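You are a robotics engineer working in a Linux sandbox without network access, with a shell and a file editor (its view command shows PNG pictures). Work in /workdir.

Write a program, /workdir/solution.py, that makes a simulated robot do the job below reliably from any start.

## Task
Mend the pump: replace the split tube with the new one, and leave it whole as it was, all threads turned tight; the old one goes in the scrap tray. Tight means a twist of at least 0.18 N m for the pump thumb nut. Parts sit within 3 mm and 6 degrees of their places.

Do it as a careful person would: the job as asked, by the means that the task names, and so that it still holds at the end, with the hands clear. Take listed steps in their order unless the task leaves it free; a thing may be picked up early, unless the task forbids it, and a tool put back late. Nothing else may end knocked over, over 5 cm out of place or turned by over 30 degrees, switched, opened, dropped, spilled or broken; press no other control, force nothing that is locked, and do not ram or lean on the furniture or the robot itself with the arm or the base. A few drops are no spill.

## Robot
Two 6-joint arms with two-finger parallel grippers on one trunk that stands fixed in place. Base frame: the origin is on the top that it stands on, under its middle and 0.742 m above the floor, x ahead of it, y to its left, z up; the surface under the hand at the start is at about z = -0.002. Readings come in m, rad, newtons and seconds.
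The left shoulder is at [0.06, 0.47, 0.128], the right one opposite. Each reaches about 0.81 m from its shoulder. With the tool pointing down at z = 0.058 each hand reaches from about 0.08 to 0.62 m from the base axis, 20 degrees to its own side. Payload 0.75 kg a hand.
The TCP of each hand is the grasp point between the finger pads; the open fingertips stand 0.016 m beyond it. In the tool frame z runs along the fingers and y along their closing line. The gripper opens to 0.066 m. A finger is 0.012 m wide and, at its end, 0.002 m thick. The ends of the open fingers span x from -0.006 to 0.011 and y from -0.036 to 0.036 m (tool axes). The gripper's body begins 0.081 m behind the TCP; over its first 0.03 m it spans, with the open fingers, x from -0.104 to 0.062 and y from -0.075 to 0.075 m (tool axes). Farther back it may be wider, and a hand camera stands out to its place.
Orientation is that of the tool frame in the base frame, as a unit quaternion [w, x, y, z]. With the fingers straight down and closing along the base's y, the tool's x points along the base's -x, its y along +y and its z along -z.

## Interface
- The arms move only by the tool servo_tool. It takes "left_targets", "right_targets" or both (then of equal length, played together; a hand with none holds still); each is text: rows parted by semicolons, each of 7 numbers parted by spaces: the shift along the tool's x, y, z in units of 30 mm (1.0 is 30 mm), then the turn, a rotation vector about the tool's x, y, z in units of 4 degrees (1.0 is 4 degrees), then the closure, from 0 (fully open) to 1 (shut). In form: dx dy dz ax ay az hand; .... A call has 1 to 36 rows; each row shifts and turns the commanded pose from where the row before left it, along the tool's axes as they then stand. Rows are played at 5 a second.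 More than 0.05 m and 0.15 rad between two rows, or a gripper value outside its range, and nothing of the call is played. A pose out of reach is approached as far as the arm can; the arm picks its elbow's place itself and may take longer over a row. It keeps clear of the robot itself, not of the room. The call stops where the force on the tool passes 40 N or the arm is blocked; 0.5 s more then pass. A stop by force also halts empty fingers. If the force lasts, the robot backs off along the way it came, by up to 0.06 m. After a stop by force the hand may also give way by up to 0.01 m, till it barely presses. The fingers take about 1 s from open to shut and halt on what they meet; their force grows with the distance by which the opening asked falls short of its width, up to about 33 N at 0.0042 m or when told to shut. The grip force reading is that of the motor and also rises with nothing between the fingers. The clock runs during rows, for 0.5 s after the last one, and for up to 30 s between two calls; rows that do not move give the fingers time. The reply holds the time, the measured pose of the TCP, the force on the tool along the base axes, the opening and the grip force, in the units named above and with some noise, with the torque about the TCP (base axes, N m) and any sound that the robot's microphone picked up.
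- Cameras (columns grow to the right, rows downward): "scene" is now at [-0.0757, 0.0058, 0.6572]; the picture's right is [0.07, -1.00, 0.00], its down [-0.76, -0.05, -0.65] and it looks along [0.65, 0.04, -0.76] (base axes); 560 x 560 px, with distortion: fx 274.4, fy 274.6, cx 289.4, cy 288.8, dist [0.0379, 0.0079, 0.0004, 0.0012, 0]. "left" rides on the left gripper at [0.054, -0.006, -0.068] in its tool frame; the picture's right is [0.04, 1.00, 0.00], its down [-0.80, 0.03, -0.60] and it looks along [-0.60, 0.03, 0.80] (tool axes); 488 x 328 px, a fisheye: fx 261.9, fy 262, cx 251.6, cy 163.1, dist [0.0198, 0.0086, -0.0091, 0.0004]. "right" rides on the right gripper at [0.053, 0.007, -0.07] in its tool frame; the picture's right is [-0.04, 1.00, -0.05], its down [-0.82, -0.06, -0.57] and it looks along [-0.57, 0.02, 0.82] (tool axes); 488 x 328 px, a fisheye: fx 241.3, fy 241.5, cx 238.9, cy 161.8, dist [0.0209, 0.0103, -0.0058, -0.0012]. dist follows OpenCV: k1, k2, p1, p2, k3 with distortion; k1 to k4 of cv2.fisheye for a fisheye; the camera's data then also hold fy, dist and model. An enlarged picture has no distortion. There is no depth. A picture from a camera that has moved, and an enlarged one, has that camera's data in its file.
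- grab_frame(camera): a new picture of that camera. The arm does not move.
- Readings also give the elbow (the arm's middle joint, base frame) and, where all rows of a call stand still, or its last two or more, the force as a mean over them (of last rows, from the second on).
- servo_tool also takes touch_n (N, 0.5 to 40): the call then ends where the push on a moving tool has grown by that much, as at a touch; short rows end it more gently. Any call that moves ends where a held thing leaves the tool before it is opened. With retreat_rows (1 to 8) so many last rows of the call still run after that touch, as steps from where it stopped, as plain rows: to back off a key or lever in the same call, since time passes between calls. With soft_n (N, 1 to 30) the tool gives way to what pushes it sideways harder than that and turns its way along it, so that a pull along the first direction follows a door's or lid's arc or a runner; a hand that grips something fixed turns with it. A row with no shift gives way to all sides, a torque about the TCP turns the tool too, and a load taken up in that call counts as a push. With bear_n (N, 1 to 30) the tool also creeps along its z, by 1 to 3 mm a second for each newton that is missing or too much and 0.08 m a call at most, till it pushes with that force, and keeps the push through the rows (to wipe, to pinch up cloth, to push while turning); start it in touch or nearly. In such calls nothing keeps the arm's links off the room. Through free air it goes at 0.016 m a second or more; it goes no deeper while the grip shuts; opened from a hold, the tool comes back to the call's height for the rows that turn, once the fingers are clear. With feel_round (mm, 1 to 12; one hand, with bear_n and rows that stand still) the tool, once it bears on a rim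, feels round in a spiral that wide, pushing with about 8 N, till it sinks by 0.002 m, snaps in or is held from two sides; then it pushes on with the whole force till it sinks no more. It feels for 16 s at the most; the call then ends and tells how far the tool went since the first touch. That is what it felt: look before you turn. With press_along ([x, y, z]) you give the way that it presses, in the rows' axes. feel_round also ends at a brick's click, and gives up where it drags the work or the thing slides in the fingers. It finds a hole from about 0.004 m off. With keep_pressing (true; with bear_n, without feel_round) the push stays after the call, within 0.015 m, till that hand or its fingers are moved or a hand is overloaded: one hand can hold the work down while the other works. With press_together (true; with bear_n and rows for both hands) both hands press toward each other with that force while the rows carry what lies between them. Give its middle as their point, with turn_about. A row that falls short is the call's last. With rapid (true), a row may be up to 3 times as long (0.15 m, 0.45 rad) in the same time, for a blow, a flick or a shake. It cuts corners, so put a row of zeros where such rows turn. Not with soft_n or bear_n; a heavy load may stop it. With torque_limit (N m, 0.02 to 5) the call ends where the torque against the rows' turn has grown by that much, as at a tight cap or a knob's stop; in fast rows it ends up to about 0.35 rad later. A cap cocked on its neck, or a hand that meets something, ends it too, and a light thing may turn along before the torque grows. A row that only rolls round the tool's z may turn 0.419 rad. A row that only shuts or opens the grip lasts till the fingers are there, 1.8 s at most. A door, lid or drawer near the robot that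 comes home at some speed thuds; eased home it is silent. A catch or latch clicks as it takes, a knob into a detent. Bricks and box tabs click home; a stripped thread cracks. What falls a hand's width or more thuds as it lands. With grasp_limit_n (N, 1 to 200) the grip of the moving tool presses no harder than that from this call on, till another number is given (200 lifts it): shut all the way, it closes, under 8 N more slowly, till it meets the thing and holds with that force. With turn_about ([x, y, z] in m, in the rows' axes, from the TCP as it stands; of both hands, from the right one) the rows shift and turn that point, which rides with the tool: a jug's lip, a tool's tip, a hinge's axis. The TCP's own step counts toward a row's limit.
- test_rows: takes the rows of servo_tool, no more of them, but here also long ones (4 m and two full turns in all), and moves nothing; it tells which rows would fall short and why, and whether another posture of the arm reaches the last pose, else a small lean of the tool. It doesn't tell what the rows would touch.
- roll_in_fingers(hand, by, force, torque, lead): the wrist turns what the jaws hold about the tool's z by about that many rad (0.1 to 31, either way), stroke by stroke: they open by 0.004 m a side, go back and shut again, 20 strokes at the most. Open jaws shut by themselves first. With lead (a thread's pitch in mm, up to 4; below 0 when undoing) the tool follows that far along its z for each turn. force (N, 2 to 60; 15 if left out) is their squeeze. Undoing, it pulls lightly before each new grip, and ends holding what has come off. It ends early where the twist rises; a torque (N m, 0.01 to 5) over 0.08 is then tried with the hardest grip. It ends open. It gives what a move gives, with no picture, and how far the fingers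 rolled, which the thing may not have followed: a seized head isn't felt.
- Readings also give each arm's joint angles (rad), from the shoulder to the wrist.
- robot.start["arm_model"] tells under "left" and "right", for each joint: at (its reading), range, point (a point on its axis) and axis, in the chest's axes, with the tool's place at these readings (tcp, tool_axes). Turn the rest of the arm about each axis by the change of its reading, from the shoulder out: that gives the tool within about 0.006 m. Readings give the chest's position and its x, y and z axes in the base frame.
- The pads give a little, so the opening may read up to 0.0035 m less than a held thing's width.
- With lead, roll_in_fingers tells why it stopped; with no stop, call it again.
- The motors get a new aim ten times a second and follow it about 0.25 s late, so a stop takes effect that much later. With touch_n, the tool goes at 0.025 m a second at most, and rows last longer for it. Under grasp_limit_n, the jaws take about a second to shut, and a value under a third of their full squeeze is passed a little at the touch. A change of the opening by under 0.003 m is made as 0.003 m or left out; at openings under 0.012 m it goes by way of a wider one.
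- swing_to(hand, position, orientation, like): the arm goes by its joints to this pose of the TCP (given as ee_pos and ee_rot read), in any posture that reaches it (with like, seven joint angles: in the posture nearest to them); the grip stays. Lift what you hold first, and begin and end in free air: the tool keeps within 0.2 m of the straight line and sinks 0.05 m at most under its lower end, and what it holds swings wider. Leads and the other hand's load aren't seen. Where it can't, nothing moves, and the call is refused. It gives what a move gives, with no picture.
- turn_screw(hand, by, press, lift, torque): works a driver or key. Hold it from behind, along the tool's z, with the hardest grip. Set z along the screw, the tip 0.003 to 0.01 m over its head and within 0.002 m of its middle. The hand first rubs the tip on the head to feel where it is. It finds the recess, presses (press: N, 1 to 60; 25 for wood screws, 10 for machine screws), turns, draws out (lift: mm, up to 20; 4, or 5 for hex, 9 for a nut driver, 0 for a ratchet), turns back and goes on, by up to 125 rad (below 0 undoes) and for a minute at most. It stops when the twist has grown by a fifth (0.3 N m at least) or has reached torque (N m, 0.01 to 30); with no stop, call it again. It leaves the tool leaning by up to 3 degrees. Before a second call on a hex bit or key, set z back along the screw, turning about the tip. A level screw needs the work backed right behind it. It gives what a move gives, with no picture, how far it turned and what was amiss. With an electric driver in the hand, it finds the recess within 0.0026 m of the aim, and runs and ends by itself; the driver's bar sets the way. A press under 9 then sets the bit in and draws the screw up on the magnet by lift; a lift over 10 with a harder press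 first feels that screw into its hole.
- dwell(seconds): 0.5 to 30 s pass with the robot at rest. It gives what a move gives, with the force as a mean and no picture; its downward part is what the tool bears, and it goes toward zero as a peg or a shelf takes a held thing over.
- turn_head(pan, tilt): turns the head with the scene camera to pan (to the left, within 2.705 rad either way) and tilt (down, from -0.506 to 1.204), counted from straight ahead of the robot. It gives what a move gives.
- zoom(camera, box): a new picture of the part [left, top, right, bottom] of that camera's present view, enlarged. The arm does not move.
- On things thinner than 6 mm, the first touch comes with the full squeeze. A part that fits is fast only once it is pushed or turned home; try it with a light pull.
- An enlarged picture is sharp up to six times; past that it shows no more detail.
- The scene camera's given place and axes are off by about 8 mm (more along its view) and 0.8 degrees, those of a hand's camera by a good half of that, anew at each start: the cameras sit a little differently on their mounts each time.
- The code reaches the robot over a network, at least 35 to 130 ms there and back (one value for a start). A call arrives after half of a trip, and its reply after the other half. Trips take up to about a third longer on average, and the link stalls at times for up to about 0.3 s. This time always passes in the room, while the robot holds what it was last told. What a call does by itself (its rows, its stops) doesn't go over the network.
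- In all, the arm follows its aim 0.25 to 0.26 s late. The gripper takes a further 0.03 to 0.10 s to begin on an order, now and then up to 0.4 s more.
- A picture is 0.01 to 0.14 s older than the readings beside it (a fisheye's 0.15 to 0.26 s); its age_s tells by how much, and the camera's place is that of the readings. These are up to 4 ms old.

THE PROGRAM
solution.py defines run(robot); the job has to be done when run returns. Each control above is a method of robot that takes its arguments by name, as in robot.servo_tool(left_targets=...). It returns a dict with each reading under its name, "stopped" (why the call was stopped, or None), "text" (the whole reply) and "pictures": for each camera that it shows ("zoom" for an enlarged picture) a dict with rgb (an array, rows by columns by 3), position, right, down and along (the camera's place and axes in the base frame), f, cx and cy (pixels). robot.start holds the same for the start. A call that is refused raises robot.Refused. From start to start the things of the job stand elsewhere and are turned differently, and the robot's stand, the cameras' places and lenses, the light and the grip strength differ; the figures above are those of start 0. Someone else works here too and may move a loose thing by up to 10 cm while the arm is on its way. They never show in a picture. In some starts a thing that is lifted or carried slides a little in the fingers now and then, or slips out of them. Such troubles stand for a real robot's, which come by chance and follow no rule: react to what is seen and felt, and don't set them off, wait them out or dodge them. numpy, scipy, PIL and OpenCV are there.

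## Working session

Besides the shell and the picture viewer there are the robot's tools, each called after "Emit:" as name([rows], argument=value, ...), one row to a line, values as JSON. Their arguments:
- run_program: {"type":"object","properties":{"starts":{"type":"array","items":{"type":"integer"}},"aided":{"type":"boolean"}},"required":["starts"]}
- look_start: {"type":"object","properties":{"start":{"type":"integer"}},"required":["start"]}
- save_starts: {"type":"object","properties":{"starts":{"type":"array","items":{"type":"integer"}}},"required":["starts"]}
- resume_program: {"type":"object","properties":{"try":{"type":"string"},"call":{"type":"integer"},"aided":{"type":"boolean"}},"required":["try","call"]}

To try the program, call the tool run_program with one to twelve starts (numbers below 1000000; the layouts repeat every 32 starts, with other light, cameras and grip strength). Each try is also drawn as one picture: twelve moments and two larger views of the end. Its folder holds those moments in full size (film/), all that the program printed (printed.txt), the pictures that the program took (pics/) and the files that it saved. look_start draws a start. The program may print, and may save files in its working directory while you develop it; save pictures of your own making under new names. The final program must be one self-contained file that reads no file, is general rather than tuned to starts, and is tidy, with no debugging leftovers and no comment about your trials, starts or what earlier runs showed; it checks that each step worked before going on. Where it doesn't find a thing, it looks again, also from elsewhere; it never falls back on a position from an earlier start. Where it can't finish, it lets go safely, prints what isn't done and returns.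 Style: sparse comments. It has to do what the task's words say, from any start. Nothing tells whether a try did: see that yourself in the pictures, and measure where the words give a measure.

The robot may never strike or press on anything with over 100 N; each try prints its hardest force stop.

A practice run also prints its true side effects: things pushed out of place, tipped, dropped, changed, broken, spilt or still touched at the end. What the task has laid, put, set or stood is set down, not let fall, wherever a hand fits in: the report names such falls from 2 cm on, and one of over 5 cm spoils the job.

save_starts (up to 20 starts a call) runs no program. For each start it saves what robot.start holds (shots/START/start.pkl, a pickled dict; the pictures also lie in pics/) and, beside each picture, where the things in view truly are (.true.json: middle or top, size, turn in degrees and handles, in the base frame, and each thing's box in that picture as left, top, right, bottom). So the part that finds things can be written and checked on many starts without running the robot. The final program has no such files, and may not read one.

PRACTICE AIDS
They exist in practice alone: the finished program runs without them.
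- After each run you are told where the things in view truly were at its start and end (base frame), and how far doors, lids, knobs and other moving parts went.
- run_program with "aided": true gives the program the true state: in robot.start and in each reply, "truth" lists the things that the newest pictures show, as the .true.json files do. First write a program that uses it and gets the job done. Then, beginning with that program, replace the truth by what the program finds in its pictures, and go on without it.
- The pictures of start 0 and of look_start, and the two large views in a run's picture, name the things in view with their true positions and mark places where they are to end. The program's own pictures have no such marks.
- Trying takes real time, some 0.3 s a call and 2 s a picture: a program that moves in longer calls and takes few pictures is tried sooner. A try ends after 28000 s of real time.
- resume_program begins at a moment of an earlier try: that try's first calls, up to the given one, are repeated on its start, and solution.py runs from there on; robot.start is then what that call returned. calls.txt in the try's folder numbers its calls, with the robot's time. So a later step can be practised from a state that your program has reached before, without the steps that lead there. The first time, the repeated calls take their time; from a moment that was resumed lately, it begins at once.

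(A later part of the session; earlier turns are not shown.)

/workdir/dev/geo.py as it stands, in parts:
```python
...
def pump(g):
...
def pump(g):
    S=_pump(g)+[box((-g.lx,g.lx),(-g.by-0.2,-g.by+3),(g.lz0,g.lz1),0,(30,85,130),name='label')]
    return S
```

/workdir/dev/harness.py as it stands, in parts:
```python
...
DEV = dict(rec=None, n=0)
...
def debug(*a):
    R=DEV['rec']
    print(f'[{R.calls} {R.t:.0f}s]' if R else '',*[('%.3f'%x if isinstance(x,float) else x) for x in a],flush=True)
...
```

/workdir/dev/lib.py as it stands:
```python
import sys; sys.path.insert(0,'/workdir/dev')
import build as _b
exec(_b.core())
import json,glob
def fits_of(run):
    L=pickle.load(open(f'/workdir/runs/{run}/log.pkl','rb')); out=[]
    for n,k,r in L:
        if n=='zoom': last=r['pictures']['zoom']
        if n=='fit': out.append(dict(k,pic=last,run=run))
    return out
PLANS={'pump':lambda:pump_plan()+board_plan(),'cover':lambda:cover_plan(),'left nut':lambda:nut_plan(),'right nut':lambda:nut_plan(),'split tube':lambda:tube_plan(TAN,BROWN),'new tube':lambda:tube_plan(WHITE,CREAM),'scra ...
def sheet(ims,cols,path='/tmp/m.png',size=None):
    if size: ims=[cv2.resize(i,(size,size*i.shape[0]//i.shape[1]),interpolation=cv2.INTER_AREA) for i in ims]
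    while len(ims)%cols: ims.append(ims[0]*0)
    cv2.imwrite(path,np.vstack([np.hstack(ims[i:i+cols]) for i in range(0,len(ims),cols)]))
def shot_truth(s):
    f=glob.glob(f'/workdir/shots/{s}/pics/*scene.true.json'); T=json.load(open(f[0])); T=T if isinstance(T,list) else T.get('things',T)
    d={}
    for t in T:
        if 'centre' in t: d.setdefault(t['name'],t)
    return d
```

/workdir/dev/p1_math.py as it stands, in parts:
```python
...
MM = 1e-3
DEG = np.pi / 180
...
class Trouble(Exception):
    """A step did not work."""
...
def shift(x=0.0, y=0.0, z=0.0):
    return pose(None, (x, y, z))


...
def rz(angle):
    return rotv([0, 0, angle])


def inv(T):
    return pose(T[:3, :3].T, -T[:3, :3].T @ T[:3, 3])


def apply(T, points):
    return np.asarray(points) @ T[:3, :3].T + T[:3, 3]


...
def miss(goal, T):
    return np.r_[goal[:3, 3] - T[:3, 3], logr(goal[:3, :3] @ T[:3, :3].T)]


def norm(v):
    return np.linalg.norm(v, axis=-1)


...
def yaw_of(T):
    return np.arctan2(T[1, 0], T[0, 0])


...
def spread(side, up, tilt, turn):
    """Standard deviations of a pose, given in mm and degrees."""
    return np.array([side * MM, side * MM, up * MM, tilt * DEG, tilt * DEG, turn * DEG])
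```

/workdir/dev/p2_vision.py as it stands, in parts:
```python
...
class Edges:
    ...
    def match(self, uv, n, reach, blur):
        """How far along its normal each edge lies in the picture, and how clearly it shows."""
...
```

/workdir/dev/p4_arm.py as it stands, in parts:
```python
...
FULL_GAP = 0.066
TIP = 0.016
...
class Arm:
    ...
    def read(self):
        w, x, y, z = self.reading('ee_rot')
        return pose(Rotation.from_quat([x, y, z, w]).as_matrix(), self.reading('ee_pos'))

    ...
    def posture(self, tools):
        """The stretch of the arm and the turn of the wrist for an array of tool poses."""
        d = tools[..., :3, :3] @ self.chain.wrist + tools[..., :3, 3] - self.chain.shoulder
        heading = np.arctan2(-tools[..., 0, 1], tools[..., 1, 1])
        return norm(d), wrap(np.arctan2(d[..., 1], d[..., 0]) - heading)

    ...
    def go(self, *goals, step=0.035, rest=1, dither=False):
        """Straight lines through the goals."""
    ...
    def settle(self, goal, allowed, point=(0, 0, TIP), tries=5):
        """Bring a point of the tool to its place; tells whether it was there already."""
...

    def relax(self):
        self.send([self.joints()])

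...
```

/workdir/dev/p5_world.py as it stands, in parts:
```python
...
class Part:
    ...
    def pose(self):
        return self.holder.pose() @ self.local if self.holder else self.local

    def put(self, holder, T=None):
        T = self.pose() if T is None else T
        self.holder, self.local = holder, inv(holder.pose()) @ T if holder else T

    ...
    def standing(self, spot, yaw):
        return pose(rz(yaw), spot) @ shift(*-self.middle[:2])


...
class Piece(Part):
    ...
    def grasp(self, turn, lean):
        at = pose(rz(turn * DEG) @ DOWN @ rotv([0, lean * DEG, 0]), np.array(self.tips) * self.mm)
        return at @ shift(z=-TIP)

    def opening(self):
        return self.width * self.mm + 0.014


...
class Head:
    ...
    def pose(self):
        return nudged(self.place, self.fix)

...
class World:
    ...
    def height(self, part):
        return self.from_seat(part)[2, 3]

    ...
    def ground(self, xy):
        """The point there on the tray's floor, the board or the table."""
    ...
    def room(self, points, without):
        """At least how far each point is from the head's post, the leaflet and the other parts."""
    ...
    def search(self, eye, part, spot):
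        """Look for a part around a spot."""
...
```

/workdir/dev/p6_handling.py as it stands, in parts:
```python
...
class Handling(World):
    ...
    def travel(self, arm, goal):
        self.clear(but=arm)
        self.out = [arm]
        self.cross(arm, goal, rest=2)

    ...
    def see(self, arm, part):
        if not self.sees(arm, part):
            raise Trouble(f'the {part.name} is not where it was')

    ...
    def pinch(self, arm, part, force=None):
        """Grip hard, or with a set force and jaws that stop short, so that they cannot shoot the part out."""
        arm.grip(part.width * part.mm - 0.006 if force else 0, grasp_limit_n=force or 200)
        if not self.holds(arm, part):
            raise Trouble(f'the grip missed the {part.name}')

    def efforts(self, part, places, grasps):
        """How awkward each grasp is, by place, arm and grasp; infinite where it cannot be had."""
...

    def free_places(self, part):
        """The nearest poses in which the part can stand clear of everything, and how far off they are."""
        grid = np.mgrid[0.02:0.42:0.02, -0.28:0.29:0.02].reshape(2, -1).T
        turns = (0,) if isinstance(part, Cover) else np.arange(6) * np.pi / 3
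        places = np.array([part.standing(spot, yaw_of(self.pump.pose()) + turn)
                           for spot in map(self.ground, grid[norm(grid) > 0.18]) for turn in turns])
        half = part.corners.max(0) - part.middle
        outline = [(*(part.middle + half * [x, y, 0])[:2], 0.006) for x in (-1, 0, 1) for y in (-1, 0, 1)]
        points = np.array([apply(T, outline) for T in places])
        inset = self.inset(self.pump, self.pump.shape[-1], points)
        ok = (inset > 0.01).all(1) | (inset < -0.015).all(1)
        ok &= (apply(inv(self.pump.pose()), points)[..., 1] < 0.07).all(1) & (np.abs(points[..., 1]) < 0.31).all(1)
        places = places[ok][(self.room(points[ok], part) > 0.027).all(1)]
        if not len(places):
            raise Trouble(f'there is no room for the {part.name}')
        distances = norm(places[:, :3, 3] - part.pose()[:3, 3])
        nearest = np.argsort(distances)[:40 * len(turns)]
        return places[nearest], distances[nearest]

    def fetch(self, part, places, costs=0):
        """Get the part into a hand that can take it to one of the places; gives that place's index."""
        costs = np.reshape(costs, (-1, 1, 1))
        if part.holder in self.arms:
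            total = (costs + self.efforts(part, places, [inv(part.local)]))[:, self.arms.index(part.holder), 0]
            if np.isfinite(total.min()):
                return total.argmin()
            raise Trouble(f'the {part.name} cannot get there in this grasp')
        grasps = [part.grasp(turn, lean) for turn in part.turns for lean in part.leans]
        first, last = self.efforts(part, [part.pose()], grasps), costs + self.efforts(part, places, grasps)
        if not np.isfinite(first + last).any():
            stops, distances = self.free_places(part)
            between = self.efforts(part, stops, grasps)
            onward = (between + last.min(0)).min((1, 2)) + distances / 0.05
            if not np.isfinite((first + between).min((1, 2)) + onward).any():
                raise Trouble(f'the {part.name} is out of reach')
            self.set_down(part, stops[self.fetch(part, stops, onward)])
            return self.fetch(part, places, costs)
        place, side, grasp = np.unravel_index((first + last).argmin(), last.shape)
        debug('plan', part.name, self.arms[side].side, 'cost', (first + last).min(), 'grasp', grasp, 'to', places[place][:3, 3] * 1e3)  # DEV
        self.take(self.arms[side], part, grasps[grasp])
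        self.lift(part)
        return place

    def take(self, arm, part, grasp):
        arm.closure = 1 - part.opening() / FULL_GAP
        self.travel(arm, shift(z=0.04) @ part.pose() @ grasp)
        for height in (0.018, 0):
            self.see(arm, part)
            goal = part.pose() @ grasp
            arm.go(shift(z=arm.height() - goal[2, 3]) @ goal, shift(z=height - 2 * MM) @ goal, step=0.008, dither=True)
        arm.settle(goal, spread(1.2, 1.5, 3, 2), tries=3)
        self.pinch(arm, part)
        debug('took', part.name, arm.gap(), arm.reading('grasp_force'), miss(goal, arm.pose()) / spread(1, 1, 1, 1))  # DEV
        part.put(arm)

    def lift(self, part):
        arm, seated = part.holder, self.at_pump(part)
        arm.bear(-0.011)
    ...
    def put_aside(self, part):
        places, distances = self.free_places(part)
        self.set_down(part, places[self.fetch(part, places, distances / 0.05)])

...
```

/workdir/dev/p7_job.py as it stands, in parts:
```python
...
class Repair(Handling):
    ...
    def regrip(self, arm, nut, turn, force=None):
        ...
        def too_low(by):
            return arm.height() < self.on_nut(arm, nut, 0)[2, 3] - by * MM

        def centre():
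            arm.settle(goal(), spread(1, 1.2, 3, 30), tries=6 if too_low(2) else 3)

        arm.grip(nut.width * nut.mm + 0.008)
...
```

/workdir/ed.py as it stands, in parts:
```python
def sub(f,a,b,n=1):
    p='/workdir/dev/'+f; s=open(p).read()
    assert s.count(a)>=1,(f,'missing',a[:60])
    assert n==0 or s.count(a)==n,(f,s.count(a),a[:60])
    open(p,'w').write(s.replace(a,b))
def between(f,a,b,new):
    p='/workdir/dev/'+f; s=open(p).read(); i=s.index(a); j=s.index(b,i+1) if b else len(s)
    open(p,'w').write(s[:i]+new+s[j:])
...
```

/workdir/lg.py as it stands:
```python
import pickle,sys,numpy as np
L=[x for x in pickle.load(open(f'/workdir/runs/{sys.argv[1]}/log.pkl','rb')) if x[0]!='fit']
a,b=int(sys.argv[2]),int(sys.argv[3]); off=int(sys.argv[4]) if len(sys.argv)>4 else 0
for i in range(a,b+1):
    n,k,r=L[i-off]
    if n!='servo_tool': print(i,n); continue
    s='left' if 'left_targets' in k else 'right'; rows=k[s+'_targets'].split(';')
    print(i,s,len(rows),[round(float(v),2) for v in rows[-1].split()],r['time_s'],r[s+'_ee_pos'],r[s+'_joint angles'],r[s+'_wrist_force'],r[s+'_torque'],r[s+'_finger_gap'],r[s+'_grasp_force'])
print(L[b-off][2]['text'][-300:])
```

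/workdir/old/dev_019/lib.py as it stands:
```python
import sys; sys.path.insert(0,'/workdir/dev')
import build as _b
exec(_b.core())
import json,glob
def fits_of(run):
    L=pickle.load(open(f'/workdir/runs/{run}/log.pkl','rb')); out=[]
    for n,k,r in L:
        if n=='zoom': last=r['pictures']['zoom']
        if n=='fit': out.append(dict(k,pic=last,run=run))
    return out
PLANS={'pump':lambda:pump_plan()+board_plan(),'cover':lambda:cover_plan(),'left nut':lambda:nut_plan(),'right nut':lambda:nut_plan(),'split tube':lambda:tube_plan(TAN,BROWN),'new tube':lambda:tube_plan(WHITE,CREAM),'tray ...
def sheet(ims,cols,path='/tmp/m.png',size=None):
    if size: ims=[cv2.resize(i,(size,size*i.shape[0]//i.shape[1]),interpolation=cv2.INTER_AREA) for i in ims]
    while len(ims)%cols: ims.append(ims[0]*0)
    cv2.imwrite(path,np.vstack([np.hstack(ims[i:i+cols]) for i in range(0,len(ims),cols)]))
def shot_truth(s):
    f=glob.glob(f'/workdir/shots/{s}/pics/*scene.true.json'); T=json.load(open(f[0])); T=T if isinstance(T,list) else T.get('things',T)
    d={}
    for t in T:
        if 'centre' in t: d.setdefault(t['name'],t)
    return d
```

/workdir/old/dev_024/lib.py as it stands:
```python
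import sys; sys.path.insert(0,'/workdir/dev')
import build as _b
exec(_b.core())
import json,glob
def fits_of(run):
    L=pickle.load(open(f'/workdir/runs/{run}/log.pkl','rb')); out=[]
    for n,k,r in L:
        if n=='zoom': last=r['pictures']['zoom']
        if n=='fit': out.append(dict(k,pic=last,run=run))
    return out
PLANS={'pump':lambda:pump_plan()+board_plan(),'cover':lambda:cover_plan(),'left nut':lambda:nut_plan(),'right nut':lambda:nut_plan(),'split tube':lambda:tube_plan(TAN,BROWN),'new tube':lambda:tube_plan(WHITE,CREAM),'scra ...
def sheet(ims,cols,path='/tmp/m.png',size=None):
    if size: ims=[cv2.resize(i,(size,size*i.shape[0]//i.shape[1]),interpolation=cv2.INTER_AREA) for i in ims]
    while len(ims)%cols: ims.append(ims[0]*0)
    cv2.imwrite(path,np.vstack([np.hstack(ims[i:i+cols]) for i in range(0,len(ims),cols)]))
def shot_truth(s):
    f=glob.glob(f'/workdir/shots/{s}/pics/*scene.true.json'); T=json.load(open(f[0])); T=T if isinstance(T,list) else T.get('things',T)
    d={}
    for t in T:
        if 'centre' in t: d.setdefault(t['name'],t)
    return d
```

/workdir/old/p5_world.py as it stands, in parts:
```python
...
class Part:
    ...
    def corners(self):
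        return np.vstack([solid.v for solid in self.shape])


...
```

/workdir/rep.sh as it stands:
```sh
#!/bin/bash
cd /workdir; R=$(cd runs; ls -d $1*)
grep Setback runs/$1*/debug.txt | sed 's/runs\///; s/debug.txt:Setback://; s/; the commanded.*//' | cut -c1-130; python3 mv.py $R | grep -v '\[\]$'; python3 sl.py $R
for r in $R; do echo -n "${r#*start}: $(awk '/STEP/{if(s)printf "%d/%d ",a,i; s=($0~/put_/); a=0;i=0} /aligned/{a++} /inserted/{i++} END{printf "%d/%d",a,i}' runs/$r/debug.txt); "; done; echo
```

View /tmp/m.png

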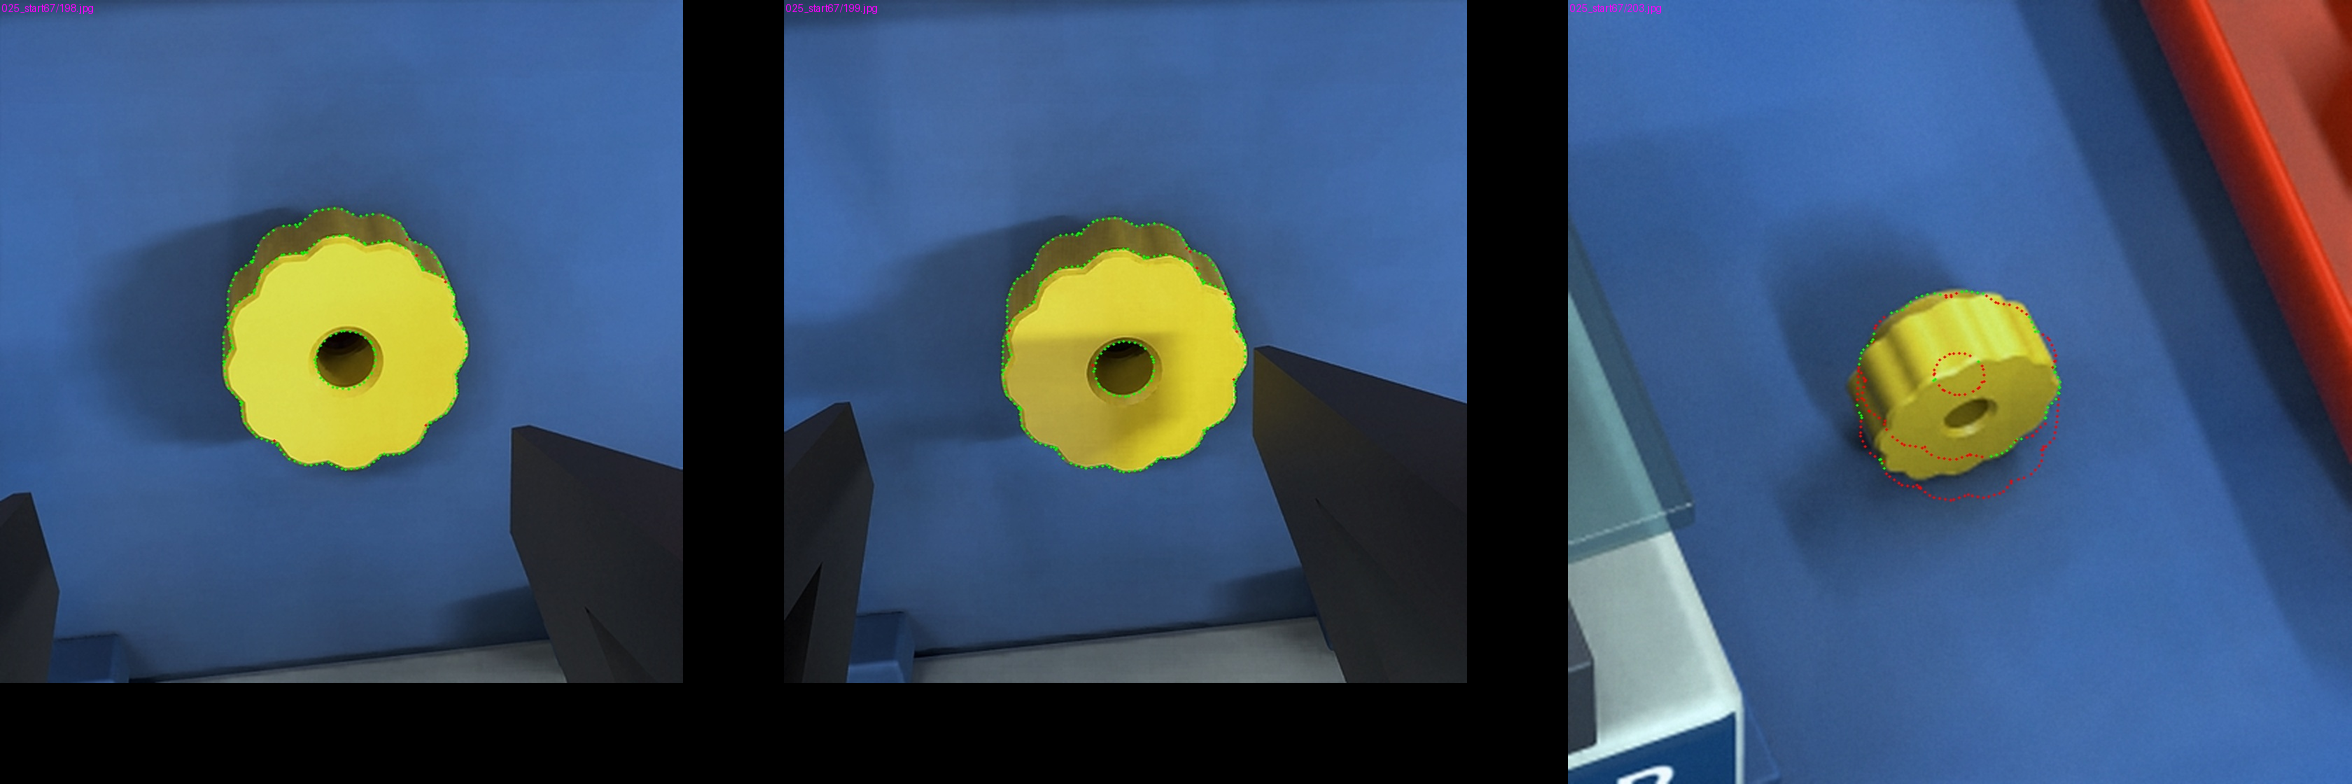

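```bash
cd /workdir && python3 - <<'E'
import re,glob,numpy as np,collections
out=collections.defaultdict(list)
for f in sorted(glob.glob('runs/02[345]_*/debug.txt')):
    L=open(f).read().split('\n')
    for i,l in enumerate(L):
        if ' plan ' in l:
            name=re.search(r'plan (.*) (left|right) cost',l).group(1)
            for m in L[i+1:i+12]:
                if ' settle ' in m:
                    v=[float(x) for x in re.findall(r'-?\d+\.?\d*',m.split('settle')[1])]
                    out[name.split()[-1]].append(v); break
for k,v in out.items():
    v=np.array(v); r=np.hypot(v[:,0],v[:,1])
    print(k,len(v),'xy',np.round(np.percentile(r,[10,50,90,100]),1),'z',np.round(np.percentile(v[:,2],[0,10,50,90,100]),1))
    print('  lag pct',np.round(np.percentile(v[:,6:9],[0,10,50,90,100],axis=0).T))
E
```

```text
cover 49 xy [1.6 3.1 5.7 6.9] z [-4.2 -1.7  0.   1.5  3.1]
  lag pct [[-6. -2.  1.  7. 12.]
 [-7. -4.  1.  8. 12.]
 [-8.  1.  6. 13. 17.]]
tube 53 xy [1.  2.1 3.5 5.4] z [-4.4 -3.1 -0.9  1.3  3.1]
  lag pct [[-10.  -7.  -2.   3.   7.]
 [ -6.  -3.   2.  13.  19.]
 [ -5.  -3.   4.  12.  15.]]
nut 48 xy [ 2.1  3.8  6.6 10. ] z [-5.4 -3.2 -1.5  2.   3.9]
  lag pct [[ -8.  -5.   0.   7.   9.]
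 [-17.  -4.   3.  11.  18.]
 [-15.  -5.   7.  20.  40.]]
```

View /workdir/runs/025_start72/film.png

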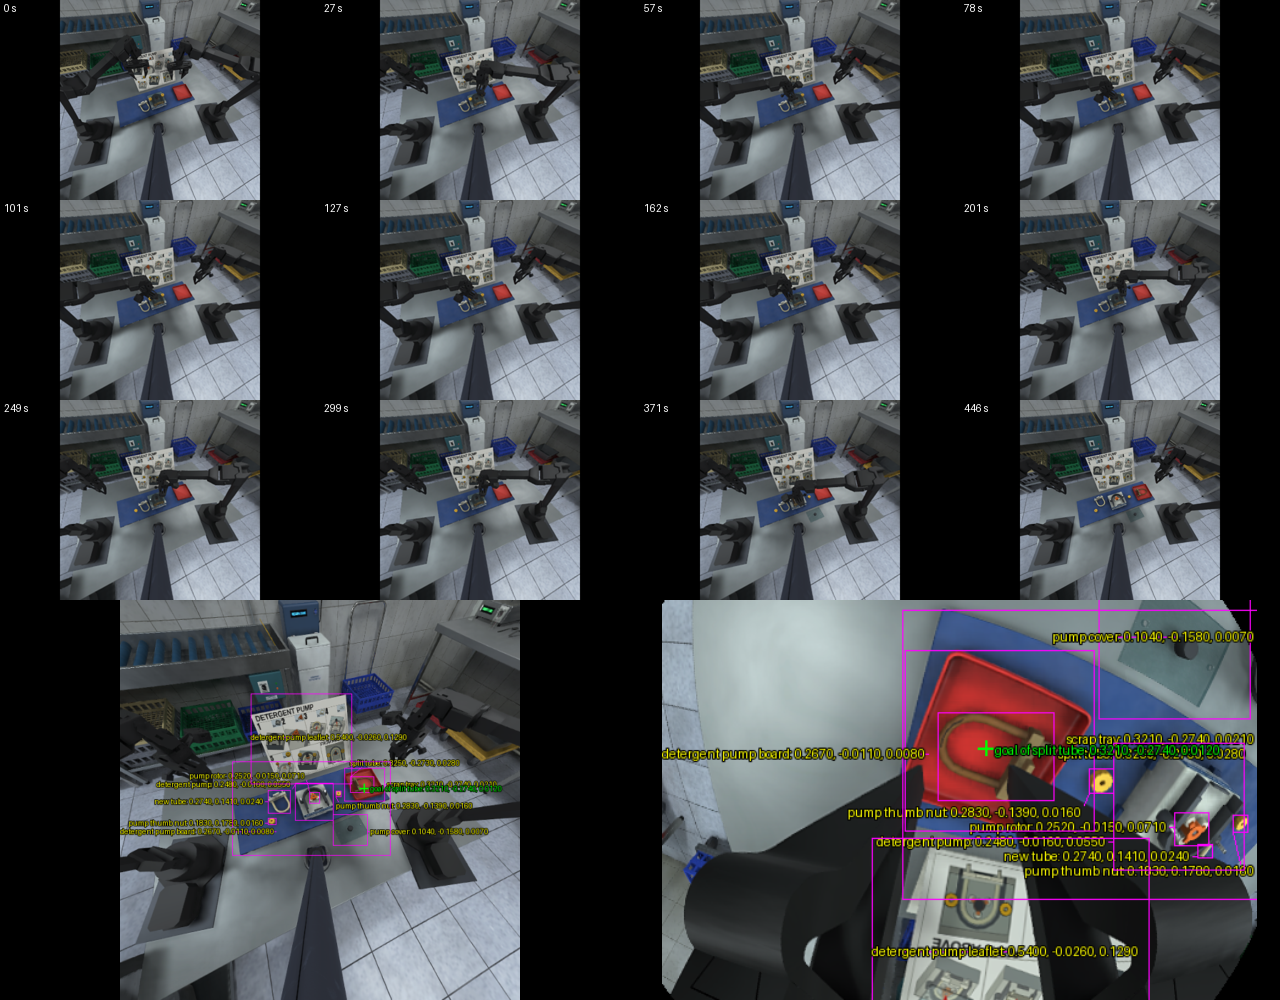

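```bash
cd /workdir && W=170 ./d 025_start72 | awk '/STEP put_in new/{p=1} p' | head -32; cat dev/build.py; sed -n 1,200p dev/harness.py 2>/dev/null | head -90; ls dev
```

```text
[240 397s] STEP put_in new tube
[240 397s] plan new tube right cost 9.874 grasp 17 to [246.6 -15.3 67]
[242 402s] fit 114 right 0.96 cam [0.1 -0.1 1.4 0 0.2 0] new tube 0.96 [0.9 0.6 0 0 0 0.2]
[244 405s] fit 115 right 0.98 cam [0 -0.1 1.8 -0.1 0.2 0] new tube 0.98 [0.5 -0.3 0 0 0 0]
[245 408s] settle [-2.9 2 3.1 0.5 0.4 -0.2] [3.1 -3.1 4.8 9 -8.1 2.5]
[246 410s] settle [-0.4 0.3 2 0.1 -0.4 0.1] [2.7 -10.1 5.1 7.4 -7 0.3]
[247 411s] settle [-0.8 -0.2 3.7 -0.1 -0.2 0.1] [2.8 -12.9 -0.1 8.8 2.9 2.3]
Setback: the grip missed the new tube.
[249 415s] CHECKPOINT trouble249
[252 423s] fit 116 scene 0.78 cam [0 0 -0.2 0 0 0] pump 0.78 [0.4 0.9 0 0 0 0]
[253 423s] fit 117 scene 0.67 cam [0.2 -0.3 0.4 -0.2 0 -0.1] scrap tray 0.67 [-2.1 -1.4 0 0 0 -0.1]
[253 423s] fit 118 scene 0.46 cam [0 0 1.2 0 0 0] scrap tray 0.46 [-4.4 -0.7 0 0 0 -0.1]
[254 423s] fit 119 scene 0.81 cam [-0.2 0.2 0 0 0.1 0] cover 0.81 [2 0.9 0 0 0 0]
[255 423s] fit 120 scene 0.86 cam [-0.1 -0.1 0.1 -0.1 0 0] left nut 0.86 [1 -0.2 0 0 0 -1.1]
[256 423s] fit 121 scene 0.86 cam [-0.2 0.1 0.1 0.1 0.1 0] right nut 0.86 [-0.7 -1 0 0 0 0.2]
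[257 423s] search new tube [214 102.2 14.6] [(0.76, 116), (0.52, 106), (0.51, 126), (0.34, -64), (0.34, 136), (0.33, 146)]
[258 423s] fit 122 scene 0.84 cam [0 0 0.1 0 0 0] new tube 0.84 [-0.1 -0.8 0 0 0 0.5]
[258 423s] ERR pump [-2 0.2 6.5] yaw 0
[258 423s] ERR scrap tray [-1.2 1.8 5.8] yaw 180
[258 423s] ERR cover [0.8 -0.6 2] yaw 0
[258 423s] ERR left nut [0.5 -1.5 2.3] yaw -135
[258 423s] ERR right nut [1.5 2.3 1.2] yaw 166
[258 423s] ERR split tube [-1.7 4 6.7] yaw 0
[258 423s] ERR new tube [-0.3 -0.6 6.5] yaw 0
[258 423s] plan new tube right cost 10.127 grasp 17 to [247.6 -15.4 67]
[260 431s] fit 123 right 0.02 cam [0.2 -0.1 0 0 0 0] new tube 0.02 [1.4 1.4 0 0 0 0.6]
[260 431s] fit 124 right 0.05 cam [0 0 -0.1 0 0 0] new tube 0.05 [7 12.2 0 0 0 3]
Setback: the new tube is not where it was.
[260 431s] CHECKPOINT trouble260
[263 439s] fit 125 scene 0.78 cam [0 0 -0.2 0 0 0] pump 0.78 [0 0 0 0 0 0]
[264 439s] fit 126 scene 0.66 cam [0 -0.1 0.5 -0.2 0 0] scrap tray 0.66 [-0.6 -0.1 0 0 0 0]
[264 439s] fit 127 scene 0.45 cam [0 0 1.2 0 0 0] scrap tray 0.45 [-2.4 0.7 0 0 0 0]
import sys,json,glob
def core(dev=True):
    s=''.join(open(f).read() for f in sorted(glob.glob('/workdir/dev/p[0-9]_*.py')))
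    if dev:
        if 'g.bx' in s: s+='import types\ng=types.SimpleNamespace(**%r)\n'%json.load(open('/workdir/dev/geo.json'))
        return s+open('/workdir/dev/harness.py').read()
    return ''.join(l for l in s.splitlines(True) if '# DEV' not in l).rstrip()+'\n'
if __name__=='__main__':
    if sys.argv[1]=='final': s=core(False)
    else:
        s=core()+open(sys.argv[1]).read()
        s+='''
_run=run
def run(robot):
    import contextlib
    with open('debug.txt','w') as f, contextlib.redirect_stdout(f): _run(robot)
    print(''.join(l[:160]+'\\n' for l in open('debug.txt').read().splitlines()[-2:]))
'''
    compile(s,'solution.py','exec'); open('/workdir/solution.py','w').write(s)

# ================= DEV HARNESS
import pickle, os, traceback, time
np.set_printoptions(precision=1, suppress=True, linewidth=200)
DEV = dict(rec=None, n=0)
class Rec:
    def __init__(s, robot):
        s.robot=robot; s.start=robot.start; s.Refused=robot.Refused; s.log=[('start',{},robot.start)]; s.calls=0; s.truth={}; s.t=0
        s.take(robot.start)
    def take(s,r):
        d={}
        for t in r.get('truth',[]):
            if 'centre' in t: d.setdefault(t['name'],[]).append(t)
        s.truth.update(d); s.fresh=d; s.t=r.get('time_s',s.t)
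    def __getattr__(s,n):
        def f(**k):
            r=getattr(s.robot,n)(**k); s.calls+=1
            s.log.append((n,k,r)); s.take(r)
            if r.get('stopped'): debug('STOPPED',n,r['stopped'])
            ex=extra(r)
            if ex and n!='zoom': debug('REPLY',n,ex)
            return r
        return f
def extra(r): return {k:v for k,v in r.items() if not(k.startswith(('left_','right_','chest','head pan','left joints allow','right joints allow')) or k in('stopped','text','time_s','truth','pictures','arm_model'))}
def debug(*a):
    R=DEV['rec']
    print(f'[{R.calls} {R.t:.0f}s]' if R else '',*[('%.3f'%x if isinstance(x,float) else x) for x in a],flush=True)
def overlay(edges,poses,k=2):
    im=cv2.resize(np.clip(edges.view.rgb@np.linalg.inv(VIVID),0,255).astype(np.uint8),None,fx=k,fy=k,interpolation=cv2.INTER_CUBIC)[...,::-1].copy()
    for p,f in zip(edges.project(poses)[0],edges.found):
        cv2.circle(im,tuple(int(v) for v in np.round(np.clip((p+.5)*k-.5,-1e4,1e4)*16)),22,(0,255,0) if f>0.3 else (0,0,255),-1,cv2.LINE_AA,4)
    return im
def debug_fit(w,sight,edges,poses,d):
    DEV['n']+=1; R=DEV['rec']; DEV['last']=(edges,poses)
    if DEV.get('quiet'): return
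    U=spread(1,1,1,1)
    debug('fit',DEV['n'],sight.eye.side,'%.2f'%sight.score,'cam',d[0]/U,*['%s %.2f %s'%(p.name,s,d[1+list(sight.places).index(p)]/U if p in sight.places else '') for p,s in sight.scores.items()])
    if R:
        os.makedirs('fits',exist_ok=True); cv2.imwrite(f"fits/{DEV['n']:03d}.jpg",overlay(edges,poses))
        parts=w.known()
        R.log.append(('fit',dict(n=DEV['n'],eye=sight.eye.side,poses=poses,names=[p.name for p in parts],holders=[getattr(p.holder,'side',getattr(p.holder,'name',None)) for p in parts],gaps=[a.gap() for a in w.arms],scale=w.scale,scores={p.name:s for p,s in sight.scores.items()}),{}))
TRUE={'left nut':'pump thumb nut','right nut':'pump thumb nut','cover':'pump cover','new tube':'new tube','split tube':'split tube','scrap tray':'scrap tray','pump':'detergent pump'}
def truth(*names):
    R=DEV['rec']
    for n in names: debug('TRUTH',n,[(t['centre'],t['yaw'],t['tilt'],t['foot_top_z']) for t in R.fresh.get(n,[])])
def compare(w):
    for p in w.known():
        c=apply(p.pose(),p.middle); ts=DEV['rec'].truth.get(TRUE[p.name],[])
        if ts:
            t=min(ts,key=lambda t:norm(c-t['centre'])); debug('ERR',p.name,(c-t['centre'])*1e3,'yaw %.0f'%(wrap(yaw_of(p.pose())-t['yaw']*DEG)/DEG))
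def checkpoint(w,name):
    R=DEV['rec']; w.link.robot=None
    pickle.dump((w,R.calls,DEV['n']),open(f'ck_{name}.pkl'.replace(' ','_'),'wb')); w.link.robot=R
    debug('CHECKPOINT',name)
def restore(path):
    w,calls,DEV['n']=pickle.loads(path); R=DEV['rec']; R.calls=calls; w.link.robot=R
    return w
def run(robot):
    import sys,types
    m=sys.modules.setdefault(World.__module__,types.ModuleType(World.__module__))
    for k,v in list(globals().items()):
        if isinstance(v,type) and not hasattr(m,k): setattr(m,k,v)
    R=DEV['rec']=Rec(robot); t=time.time()
    try: trial(R)
    except Exception: traceback.print_exc(file=sys.stdout)
    finally:
        pickle.dump(R.log,open('log.pkl','wb'))
        debug('real time %.0f cpu %.0f'%(time.time()-t,time.process_time()))
a1.py
a2.py
a3.py
a4.py
a5.py
a6.py
a7.py
a8.py
base.py
build.py
bundle.py
bundle2.py
d005.pkl
d006.pkl
d012.pkl
dfing.pkl
geo.json
geo.py
harness.py
lib.py
p1_math.py
p2_vision.py
p3_shapes.py
p4_arm.py
p5_world.py
p6_handling.py
p7_job.py
plot.py
t1.py
t10.py
t11.py
t12.py
t2.py
t3.py
t4.py
t5.py
t6.py
t7.py
t8.py
t9.py
vis.py
```

```bash
cd /workdir && python3 lg.py 025_start72 247 250 | cut -c1-220 | head -4; grep -n -B6 "grip missed" runs/025_start74/debug.txt | cut -c1-150; python3 - <<'E'
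import re,glob,numpy as np
g=[]
import pickle
for f in sorted(glob.glob('runs/02[345]_*/')):
    L=None
    for l in open(f+'debug.txt'):
        m=re.match(r'\[(\d+) .*took (new|split) tube',l)
        if m:
            L=L or [x for x in pickle.load(open(f+'log.pkl','rb')) if x[0]!='fit']
            n,k,r=L[int(m.group(1))]; s='left' if 'left_targets' in k else 'right'
            g.append(round(r[s+'_finger_gap']*1e3,1))
print(sorted(g))
E
```

```text
247 right 6 [-0.0, 0.04, -0.0, -0.08, -0.01, -0.08, 0.69] 411.4 [0.2538, 0.1113, 0.0449] [1.159, 0.874, 0.0, 0.841, 0.298, 1.204, 2.218] [7.2, 13.9, 1.0] [-0.09, 0.08, 0.02] 0.0206 0.0
248 right 6 [-0.0, 0.04, -0.0, -0.08, -0.01, -0.08, 0.69] 413.2 [0.253, 0.109, 0.0444] [1.159, 0.873, 0.0, 0.843, 0.298, 1.215, 2.217] [-0.1, -2.1, -1.9] [0.03, -0.12, -0.01] 0.0206 0.0
249 right 3 [0.0, 0.0, 0.0, 0.0, 0.0, 0.0, 1.0] 414.6 [0.2529, 0.1103, 0.0449] [1.159, 0.873, 0.0, 0.843, 0.3, 1.208, 2.217] [7.3, 13.9, 1.6] [-0.26, 0.12, 0.12] 0.0125 32.9
250 right 3 [0.0, 0.0, 0.0, 0.0, 0.0, 0.0, 0.66] 416.8 [0.253, 0.1091, 0.0443] [1.159, 0.873, 0.0, 0.843, 0.297, 1.215, 2.217] [-3.4, -8.2, -1.3] [0.14, 0.0, 0.0] 0.0226 0.0
253-[230 406s] fit 109 right 0.73 cam [-0.2 -0.5  0.  -0.1 -0.2 -0. ] pump 0.70 [-0.1  0.   0.   0.   0.  -0. ] split tube 0.78 [ 0.1  0.1  0.2 -0.1  
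254-[232 409s] fit 110 right 0.67 cam [-0.1 -0.8  0.4 -0.1 -0.2 -0. ] pump 0.61 [-0.2 -0.   0.   0.   0.  -0. ] split tube 0.75 [ 0.   0.   0.1 -0.1  
255-[232 409s] fit 111 right 0.67 cam [-0.1 -0.8  0.4 -0.1 -0.2 -0. ] pump 0.61 [-0.2 -0.   0.   0.   0.  -0. ] split tube 0.75 [ 0.   0.1  0.1 -0.1  
256-[233 412s] settle [-1.  -1.6  2.8  0.3  0.8 -0.7] [-7.3 -5.8  6.  16.4  1.1 -1.5]
257-[234 414s] settle [-0.1 -0.1  3.3  0.6  0.5 -0.2] [ -6.7 -12.9   4.4  15.2   2.7   0.2]
258-[235 415s] settle [-0.4  0.7  3.2  0.9  0.6 -0. ] [ -6.5 -18.2   4.7  17.9   0.9  -1.4]
259:Setback: the grip missed the split tube.
[5.2, 5.2, 5.2, 5.2, 5.3, 5.3, 5.3, 5.3, 5.3, 5.3, 5.3, 5.3, 5.4, 5.4, 5.4, 5.4, 5.4, 5.4, 5.4, 5.4, 5.5, 5.5, 5.5, 5.5, 5.6, 5.6, 5.6, 5.6, 5.6, 5.6, 5.6, 5.6, 5.6, 5.6, 5.6, 5.6, 5.6, 5.6, 5.7, 5.7, 5.7, 5.7, 5.7, 5.7, 5.7, 5.7, 5.8, 5.8, 5.8, 5.8, 5.8]
```

```bash
cd /workdir && cat > /tmp/a.py <<'E'
exec(open('/workdir/dev/lib.py').read())
import sys,types
def load(run,ck):
    class U(pickle.Unpickler):
        def find_class(s,m,n):
            return globals()[n] if n in globals() and isinstance(globals()[n],type) and not m.startswith(('numpy','scipy')) else super().find_class(m,n)
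    return U(open(f'/workdir/runs/{run}/ck_{ck}.pkl','rb')).load()[0]
w=load('025_start72','trouble276')
p=w.new
grasps=[p.grasp(t,l) for t in p.turns for l in p.leans]
print([(t,l) for t in p.turns for l in p.leans])
for nm,T in (('here',p.pose()),('seat',w.pump.pose())):
    print(nm,T[:3,3]*1e3,yaw_of(T)/DEG); print(w.efforts(p,[T],grasps)[0])
    for arm in w.arms:
        s,t=arm.posture(shift(z=.035)@T@np.array(grasps)); print(arm.side,s*1e3,t)
print(w.pump.pose()[:3,3],(inv(w.pump.pose())@p.pose())[:3,3]*1e3)
E
python3 /tmp/a.py
```

```text
[(0, 0), (0, -5), (0, 5), (0, -10), (0, 10), (0, -15), (0, 15), (0, -20), (0, 20), (180, 0), (180, -5), (180, 5), (180, -10), (180, 10), (180, -15), (180, 15), (180, -20), (180, 20)]
here [256.2 132.8  14.6] 113.87818474242594
[[inf inf inf inf inf inf inf inf inf 0.  0.6 0.6 1.2 1.2 1.8 1.8 2.4 2.4]
 [inf inf inf inf inf inf inf inf inf inf inf inf inf inf inf inf inf inf]]
left [430.1 446.8 412.9 463.  395.3 478.6 377.5 493.6 359.5 430.1 413.  446.9 395.4 463.1 377.6 478.7 359.6 493.7] [-2.9 -2.9 -2.9 -2.9 -2.9 -2.9 -2.9 -2.9 -2.8  0.2  0.3  0.2  0.3  0.2  0.3  0.2  0.3  0.2]
right [690.4 677.5 703.2 664.5 715.8 651.7 728.1 639.1 740.1 690.3 703.1 677.4 715.7 664.5 728.1 651.7 740.1 639.1] [-0.8 -0.8 -0.8 -0.8 -0.8 -0.9 -0.7 -0.9 -0.7  2.3  2.4  2.3  2.4  2.3  2.4  2.3  2.4  2.3]
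seat [247.7 -15.4  67. ] -75.88036686616171
[[1.  1.1 2.4 1.4 4.3 1.9 inf 2.4 inf inf inf inf inf inf inf inf inf inf]
 [1.8 2.6 2.3 3.3 2.8 4.2 3.4 5.3 3.9 0.2 0.7 0.9 1.3 1.7 1.9 2.5 2.5 3.5]]
left [558.  540.4 575.2 522.2 591.7 503.8 607.6 485.1 622.7 558.  575.1 540.3 591.7 522.2 607.5 503.7 622.7 485. ] [ 0.   0.   0.   0.   0.   0.   0.   0.   0.  -3.1 -3.1 -3.1 -3.1 -3.1 -3.1 -3.1 -3.1 -3.1]
right [506.7 521.2 491.9 535.2 476.7 548.6 461.3 561.4 445.7 506.8 491.9 521.2 476.7 535.2 461.3 548.6 445.7 561.5] [ 2.6  2.6  2.6  2.6  2.6  2.7  2.5  2.7  2.5 -0.5 -0.6 -0.5 -0.6 -0.5 -0.6 -0.5 -0.6 -0.5]
[ 0.2 -0.   0.1] [-141.7   44.4  -52.4]
```

```bash
cd /workdir && cp -r dev old/dev_025 && cat >> dev/lib.py <<'E'
def load(run,ck):
    class U(pickle.Unpickler):
        def find_class(s,m,n):
            return globals()[n] if n in globals() and isinstance(globals()[n],type) and not m.startswith(('numpy','scipy')) else super().find_class(m,n)
    return U(open(f'/workdir/runs/{run}/ck_{ck}.pkl','rb')).load()[0]
E
cat > dev/plan_test.py <<'E'
exec(open('/workdir/dev/lib.py').read())
import copy,collections,os,time
from multiprocessing import Pool
def debug(*a): pass
class Dry(Repair):
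    def take(s,arm,part,grasp): s.takes+=1; s.at[part]=part.pose(); assert s.takes<8
    def lift(s,part): pass
    def set_down(s,part,place): part.put(None,place)
    def dry_install(s,part):
        turns = np.arange(12) * part.period if isinstance(part, Nut) else (0,)
        s.fetch(part,[s.pump.pose() @ part.seat @ pose(rz(turn)) for turn in turns]); part.put(s.pump,s.pump.pose()@part.seat)
def moved(w,p,rng):
    for _ in range(200):
        a=rng.uniform(0,6.3); d=rng.uniform(.04,.1)
        c=apply(p.pose(),p.middle)+[d*np.cos(a),d*np.sin(a),0]
        T=p.standing(w.ground(c),yaw_of(p.pose())+rng.normal()*.1)
        pts=apply(T,p.corners); z=[w.ground(q)[2] for q in pts[::7]]
        if np.ptp(z)<1e-3 and abs(z[0]-p.pose()[2,3])<.008 and w.room(pts+[0,0,.003],p).min()>0.008: return T
def one(run):
    rng=np.random.default_rng(1); w=load(run,'s0'); w.__class__=Dry; w.at={}; out=[]
    for p in (*w.nuts,w.cover): w.takes=0; w.put_aside(p)
    w.old.put(w.tray,w.old.standing(w.ground(w.tray.pose()[:3,3]),0))
    for k in (6,2,3,4):
        for trial in range(8 if k in(6,2) else 3):
            v=copy.deepcopy(w); p=v.parts[k]; v.takes=0
            T=moved(v,p,rng) if trial else p.pose()
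            if T is None: continue
            p.put(None,T); t=time.process_time()
            try: v.dry_install(p); r=v.takes
            except (Trouble,AssertionError) as e: r=str(e)
            out.append((run,p.name,r,np.round(apply(T,p.middle)[:2]*1e3),round(yaw_of(T)/DEG),round(time.process_time()-t,1)))
        w.parts[k].put(w.pump,w.pump.pose()@w.parts[k].seat)
    return out
runs={}
for f in sorted(glob.glob('/workdir/runs/02[3-9]_*/ck_s0.pkl')):
    r=f.split('/')[-2]; runs[int(r.split('start')[1])%32]=r
res=sum(Pool(os.cpu_count()).map(one,list(runs.values())),[])
print(len(runs),sorted(collections.Counter((r[1],str(r[2])) for r in res).items()),'max cpu',max(r[5] for r in res))
for r in res:
    if isinstance(r[2],str): print(r)
E
nproc; export OMP_NUM_THREADS=1; time python3 dev/plan_test.py
```

```text
2
16 [(('cover', '1'), 128), (('left nut', '1'), 46), (('left nut', '2'), 2), (('new tube', '1'), 117), (('new tube', '2'), 5), (('new tube', 'there is no room for the new tube'), 6), (('right nut', '1'), 48)] max cpu 0.4
('025_start72', 'new tube', 'there is no room for the new tube', array([172., 177.]), 113, 0.1)
('025_start72', 'new tube', 'there is no room for the new tube', array([273., 153.]), 113, 0.1)
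('025_start72', 'new tube', 'there is no room for the new tube', array([255., 157.]), 114, 0.1)
('025_start72', 'new tube', 'there is no room for the new tube', array([297., 136.]), 112, 0.1)
('025_start72', 'new tube', 'there is no room for the new tube', array([258., 146.]), 111, 0.1)
('025_start72', 'new tube', 'there is no room for the new tube', array([186., 170.]), 119, 0.1)
real	0m9.149s
user	0m17.118s
sys	0m0.251s
```

```bash
cd /workdir && cat ed.py && cat > /tmp/e.py <<'E'
from ed import *
between(H,"    def free_places","    def fetch",'''    def free_places(self, part):
        """Poses in which the part can stand clear of everything, and what it costs that they are far or cramped."""
        grid = np.mgrid[0.02:0.42:0.015, -0.285:0.29:0.015].reshape(2, -1).T
        turns = (0,) if isinstance(part, Cover) else np.arange(8) * np.pi / 4
        places = np.array([part.standing(spot, yaw_of(self.pump.pose()) + turn)
                           for spot in map(self.ground, grid[norm(grid) > 0.18]) for turn in turns])
        low, high = part.corners.min(0), part.corners.max(0)
        footprint = np.mgrid[low[0]:high[0]:5j, low[1]:high[1]:5j, 0.006:1:1j].reshape(3, -1).T
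        points = np.array([apply(T, footprint) for T in places])
        inset = self.inset(self.pump, self.pump.shape[-1], points)
        ok = (inset > 0.01).all(1) | (inset < -0.015).all(1)
        ok &= (apply(inv(self.pump.pose()), points)[..., 1] < 0.09).all(1) & (np.abs(points[..., 1]) < 0.31).all(1)
        places, room = places[ok], self.room(points[ok], part).min(1)
        costs = norm(places[:, :3, 3] - part.pose()[:3, 3]) / 0.05 + np.maximum(0.027 - room, 0) / MM
        best = [k for k in np.argsort(costs) if room[k] > 0.015][:80 * len(turns)]
        if not best:
            raise Trouble(f'there is no room for the {part.name}')
        return places[best], costs[best]

''')
sub(H,"stops, distances = self.free_places(part)","stops, detours = self.free_places(part)")
sub(H,"+ distances / 0.05\n            if","+ detours\n            if")
sub(H,'''        places, distances = self.free_places(part)
        self.set_down(part, places[self.fetch(part, places, distances / 0.05)])''','''        places, costs = self.free_places(part)
        self.set_down(part, places[self.fetch(part, places, costs)])''')
between(H,"    def take(","        self.pinch(arm, part)\n        debug('took'",'''    def take(self, arm, part, grasp):
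        def goal(above=0.0):
            return shift(z=above) @ part.pose() @ grasp

        arm.closure = 1 - part.opening() / FULL_GAP
        self.travel(arm, goal(0.04))
        self.see(arm, part)
        arm.go(goal(arm.height() - goal()[2, 3]), goal(0.017), step=0.008, dither=True)
        self.see(arm, part)
        arm.settle(goal(arm.height() - goal()[2, 3]), spread(2.5, 5, 3, 3), tries=3)
        arm.go(shift(z=goal()[2, 3] - arm.height()) @ arm.pose(arm.aim), step=0.008, dither=True)
        debug('came down', miss(goal() @ shift(z=TIP), arm.pose() @ shift(z=TIP)) / spread(1, 1, 1, 1))  # DEV
        arm.close_in(goal(), spread(1.2, 1.5, 3, 2))
''')
sub(A,"    def relax(self):",'''    def close_in(self, goal, allowed):
        """Settle for a grip, and go on with it if the hand hangs too low."""
        self.settle(goal, allowed, tries=3)
        if self.height() < goal[2, 3] - 2 * MM:
            self.settle(goal, allowed, tries=4)

    def relax(self):''')
sub(J,'''        def centre():
            arm.settle(goal(), spread(1, 1.2, 3, 30), tries=6 if too_low(2) else 3)
''','''        def centre():
            arm.close_in(goal(), spread(1, 1.2, 3, 30))
''')
sub(W,"return self.width * self.mm + 0.014","return self.width * self.mm + 0.018")
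E
PYTHONPATH=. python3 /tmp/e.py; export OMP_NUM_THREADS=1; sed -i 's/range(8 if k in(6,2) else 3)/range(25 if k in(6,2) else 8)/' dev/plan_test.py; time python3 dev/plan_test.py; grep -l "slipped out" runs/*/debug.txt
```

```text
def sub(f,a,b,n=1):
    p='/workdir/dev/'+f; s=open(p).read()
    assert s.count(a)>=1,(f,'missing',a[:60])
    assert n==0 or s.count(a)==n,(f,s.count(a),a[:60])
    open(p,'w').write(s.replace(a,b))
def between(f,a,b,new):
    p='/workdir/dev/'+f; s=open(p).read(); i=s.index(a); j=s.index(b,i+1) if b else len(s)
    open(p,'w').write(s[:i]+new+s[j:])
M,V,S,A,W,H,J='p1_math.py p2_vision.py p3_shapes.py p4_arm.py p5_world.py p6_handling.py p7_job.py'.split()
16 [(('cover', '1'), 400), (('left nut', '1'), 123), (('left nut', '2'), 3), (('left nut', 'the left nut is out of reach'), 2), (('new tube', '1'), 369), (('new tube', '2'), 31), (('right nut', '1'), 127), (('right nut', 'the right nut is out of reach'), 1)] max cpu 1.0
('025_start65', 'left nut', 'the left nut is out of reach', array([339., 101.]), 178, 0.6)
('025_start65', 'right nut', 'the right nut is out of reach', array([314., -70.]), -44, 0.6)
('025_start66', 'left nut', 'the left nut is out of reach', array([232.,  61.]), -126, 0.6)
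real	0m31.538s
user	0m58.027s
sys	0m0.535s
```

```bash
cd /workdir && ./rep.sh 024; grep -h Setback runs/01[89]_*/debug.txt runs/02[0-3]_*/debug.txt | sort | uniq -c | sort -rn | head -20; cat sl.py
```

```text
024_start37/ the right nut is not where it was.
024_start38/ the cover is not where it was.
024_start38/ the left arm stopped: stopped in row 35 (left hand): the held thing left the tool
024_start39/ the new tube is not where it was.
024_start43/ the left nut is not where it was.
024_start43/ the right nut is not where it was.
024_start46/ the left arm stopped: stopped in row 9 (left hand): the held thing left the tool
024_start37 ['539 pump thumb nut [-27, 76, 0] dyaw 4 tilt 0', '541 pump thumb nut [-2, 8, 0] dyaw 0 tilt 0']
024_start38 ['293 pump cover [-65, 30, 0] dyaw 1 tilt 0']
024_start39 ['256 new tube [-24, 46, 0] dyaw -3 tilt 0', '258 new tube [-5, 9, 0] dyaw -2 tilt 0']
024_start46 ['270 new tube [-38, -33, -27] dyaw -16 tilt 0']
024_start34 ['101 cover [ 0.   0.2 -4.7] [0. 0.]']
024_start44 ['52 left nut [ 0.2 -0.2 -2. ] [ 0. -0.]', '139 cover [-0.2  0.3 -4.3] [-1.  0.]']
024_start47 ['157 new tube [ 0.7  0.5 -3.2] [1. 1.]']
34: 1/4 1/1 1/1 1/1; 37: 2/7 1/1 1/2 1/1; 38: 1/1 1/1 1/1 1/1; 39: 1/5 1/1 1/2 1/2; 41: 1/1 1/2 1/2 1/1; 42: 2/10 1/1 1/2 1/1; 43: 2/6 1/1 1/1 1/1; 44: 1/3 1/1 1/1 1/1; 46: 1/1 1/1 1/1 1/2; 47: 2/9 1/1 1/2 1/1; 
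      9 Setback: the left arm stopped: stopped in row 7 (left hand): the held thing left the tool; the commanded pose is now the measured one.
      5 Setback: the left arm stopped: stopped in row 14 (left hand): the held thing left the tool; the commanded pose is now the measured one.
      4 Setback: the right arm stopped: stopped in row 8 (right hand): the held thing left the tool; the commanded pose is now the measured one.
      3 Setback: the left arm stopped: stopped in row 8 (left hand): the held thing left the tool; the commanded pose is now the measured one.
      2 Setback: the grip missed the right nut.
      1 Setback: the scrap tray is not where it was.
      1 Setback: the right arm stopped: stopped in row 2 (right hand): the force on the tool passed its limit at 94 N (the readings are from after the stop); the commanded pose is now the measured one.
      1 Setback: the right arm stopped: stopped in row 13 (right hand): the held thing left the tool; the commanded pose is now the measured one.
      1 Setback: the new tube is not where it was.
      1 Setback: the left nut is not where it was.
      1 Setback: the left arm stopped: stopped in row 6 (left hand): the held thing left the tool; the commanded pose is now the measured one.
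      1 Setback: the cover is not where it was.
import pickle,numpy as np,sys,cv2
for run in sys.argv[1:]:
    last={}; out=[]
    for n,f,_ in pickle.load(open(f'/workdir/runs/{run}/log.pkl','rb')):
        if n!='fit': continue
        for name,h,T in zip(f['names'],f['holders'],f['poses']):
            if h!=f['eye']: last.pop(name,None)
            elif f['scores'].get(name,0)>0.5:
                if name in last:
                    D=np.linalg.inv(last[name])@T; r=np.degrees(cv2.Rodrigues(D[:3,:3])[0].ravel()); p=np.array([0,-.0527,.025,1]) if 'tube' in name else np.array([0,0,.01,1]); d=(D@p-p)[:3]*1e3
                    if np.linalg.norm(d)>1.6 or np.linalg.norm(r[:2])>3: out.append(f"{f['n']} {name} {np.round(d,1)} {np.round(r[:2])}")
                last[name]=T
    if out: print(run,out)
```

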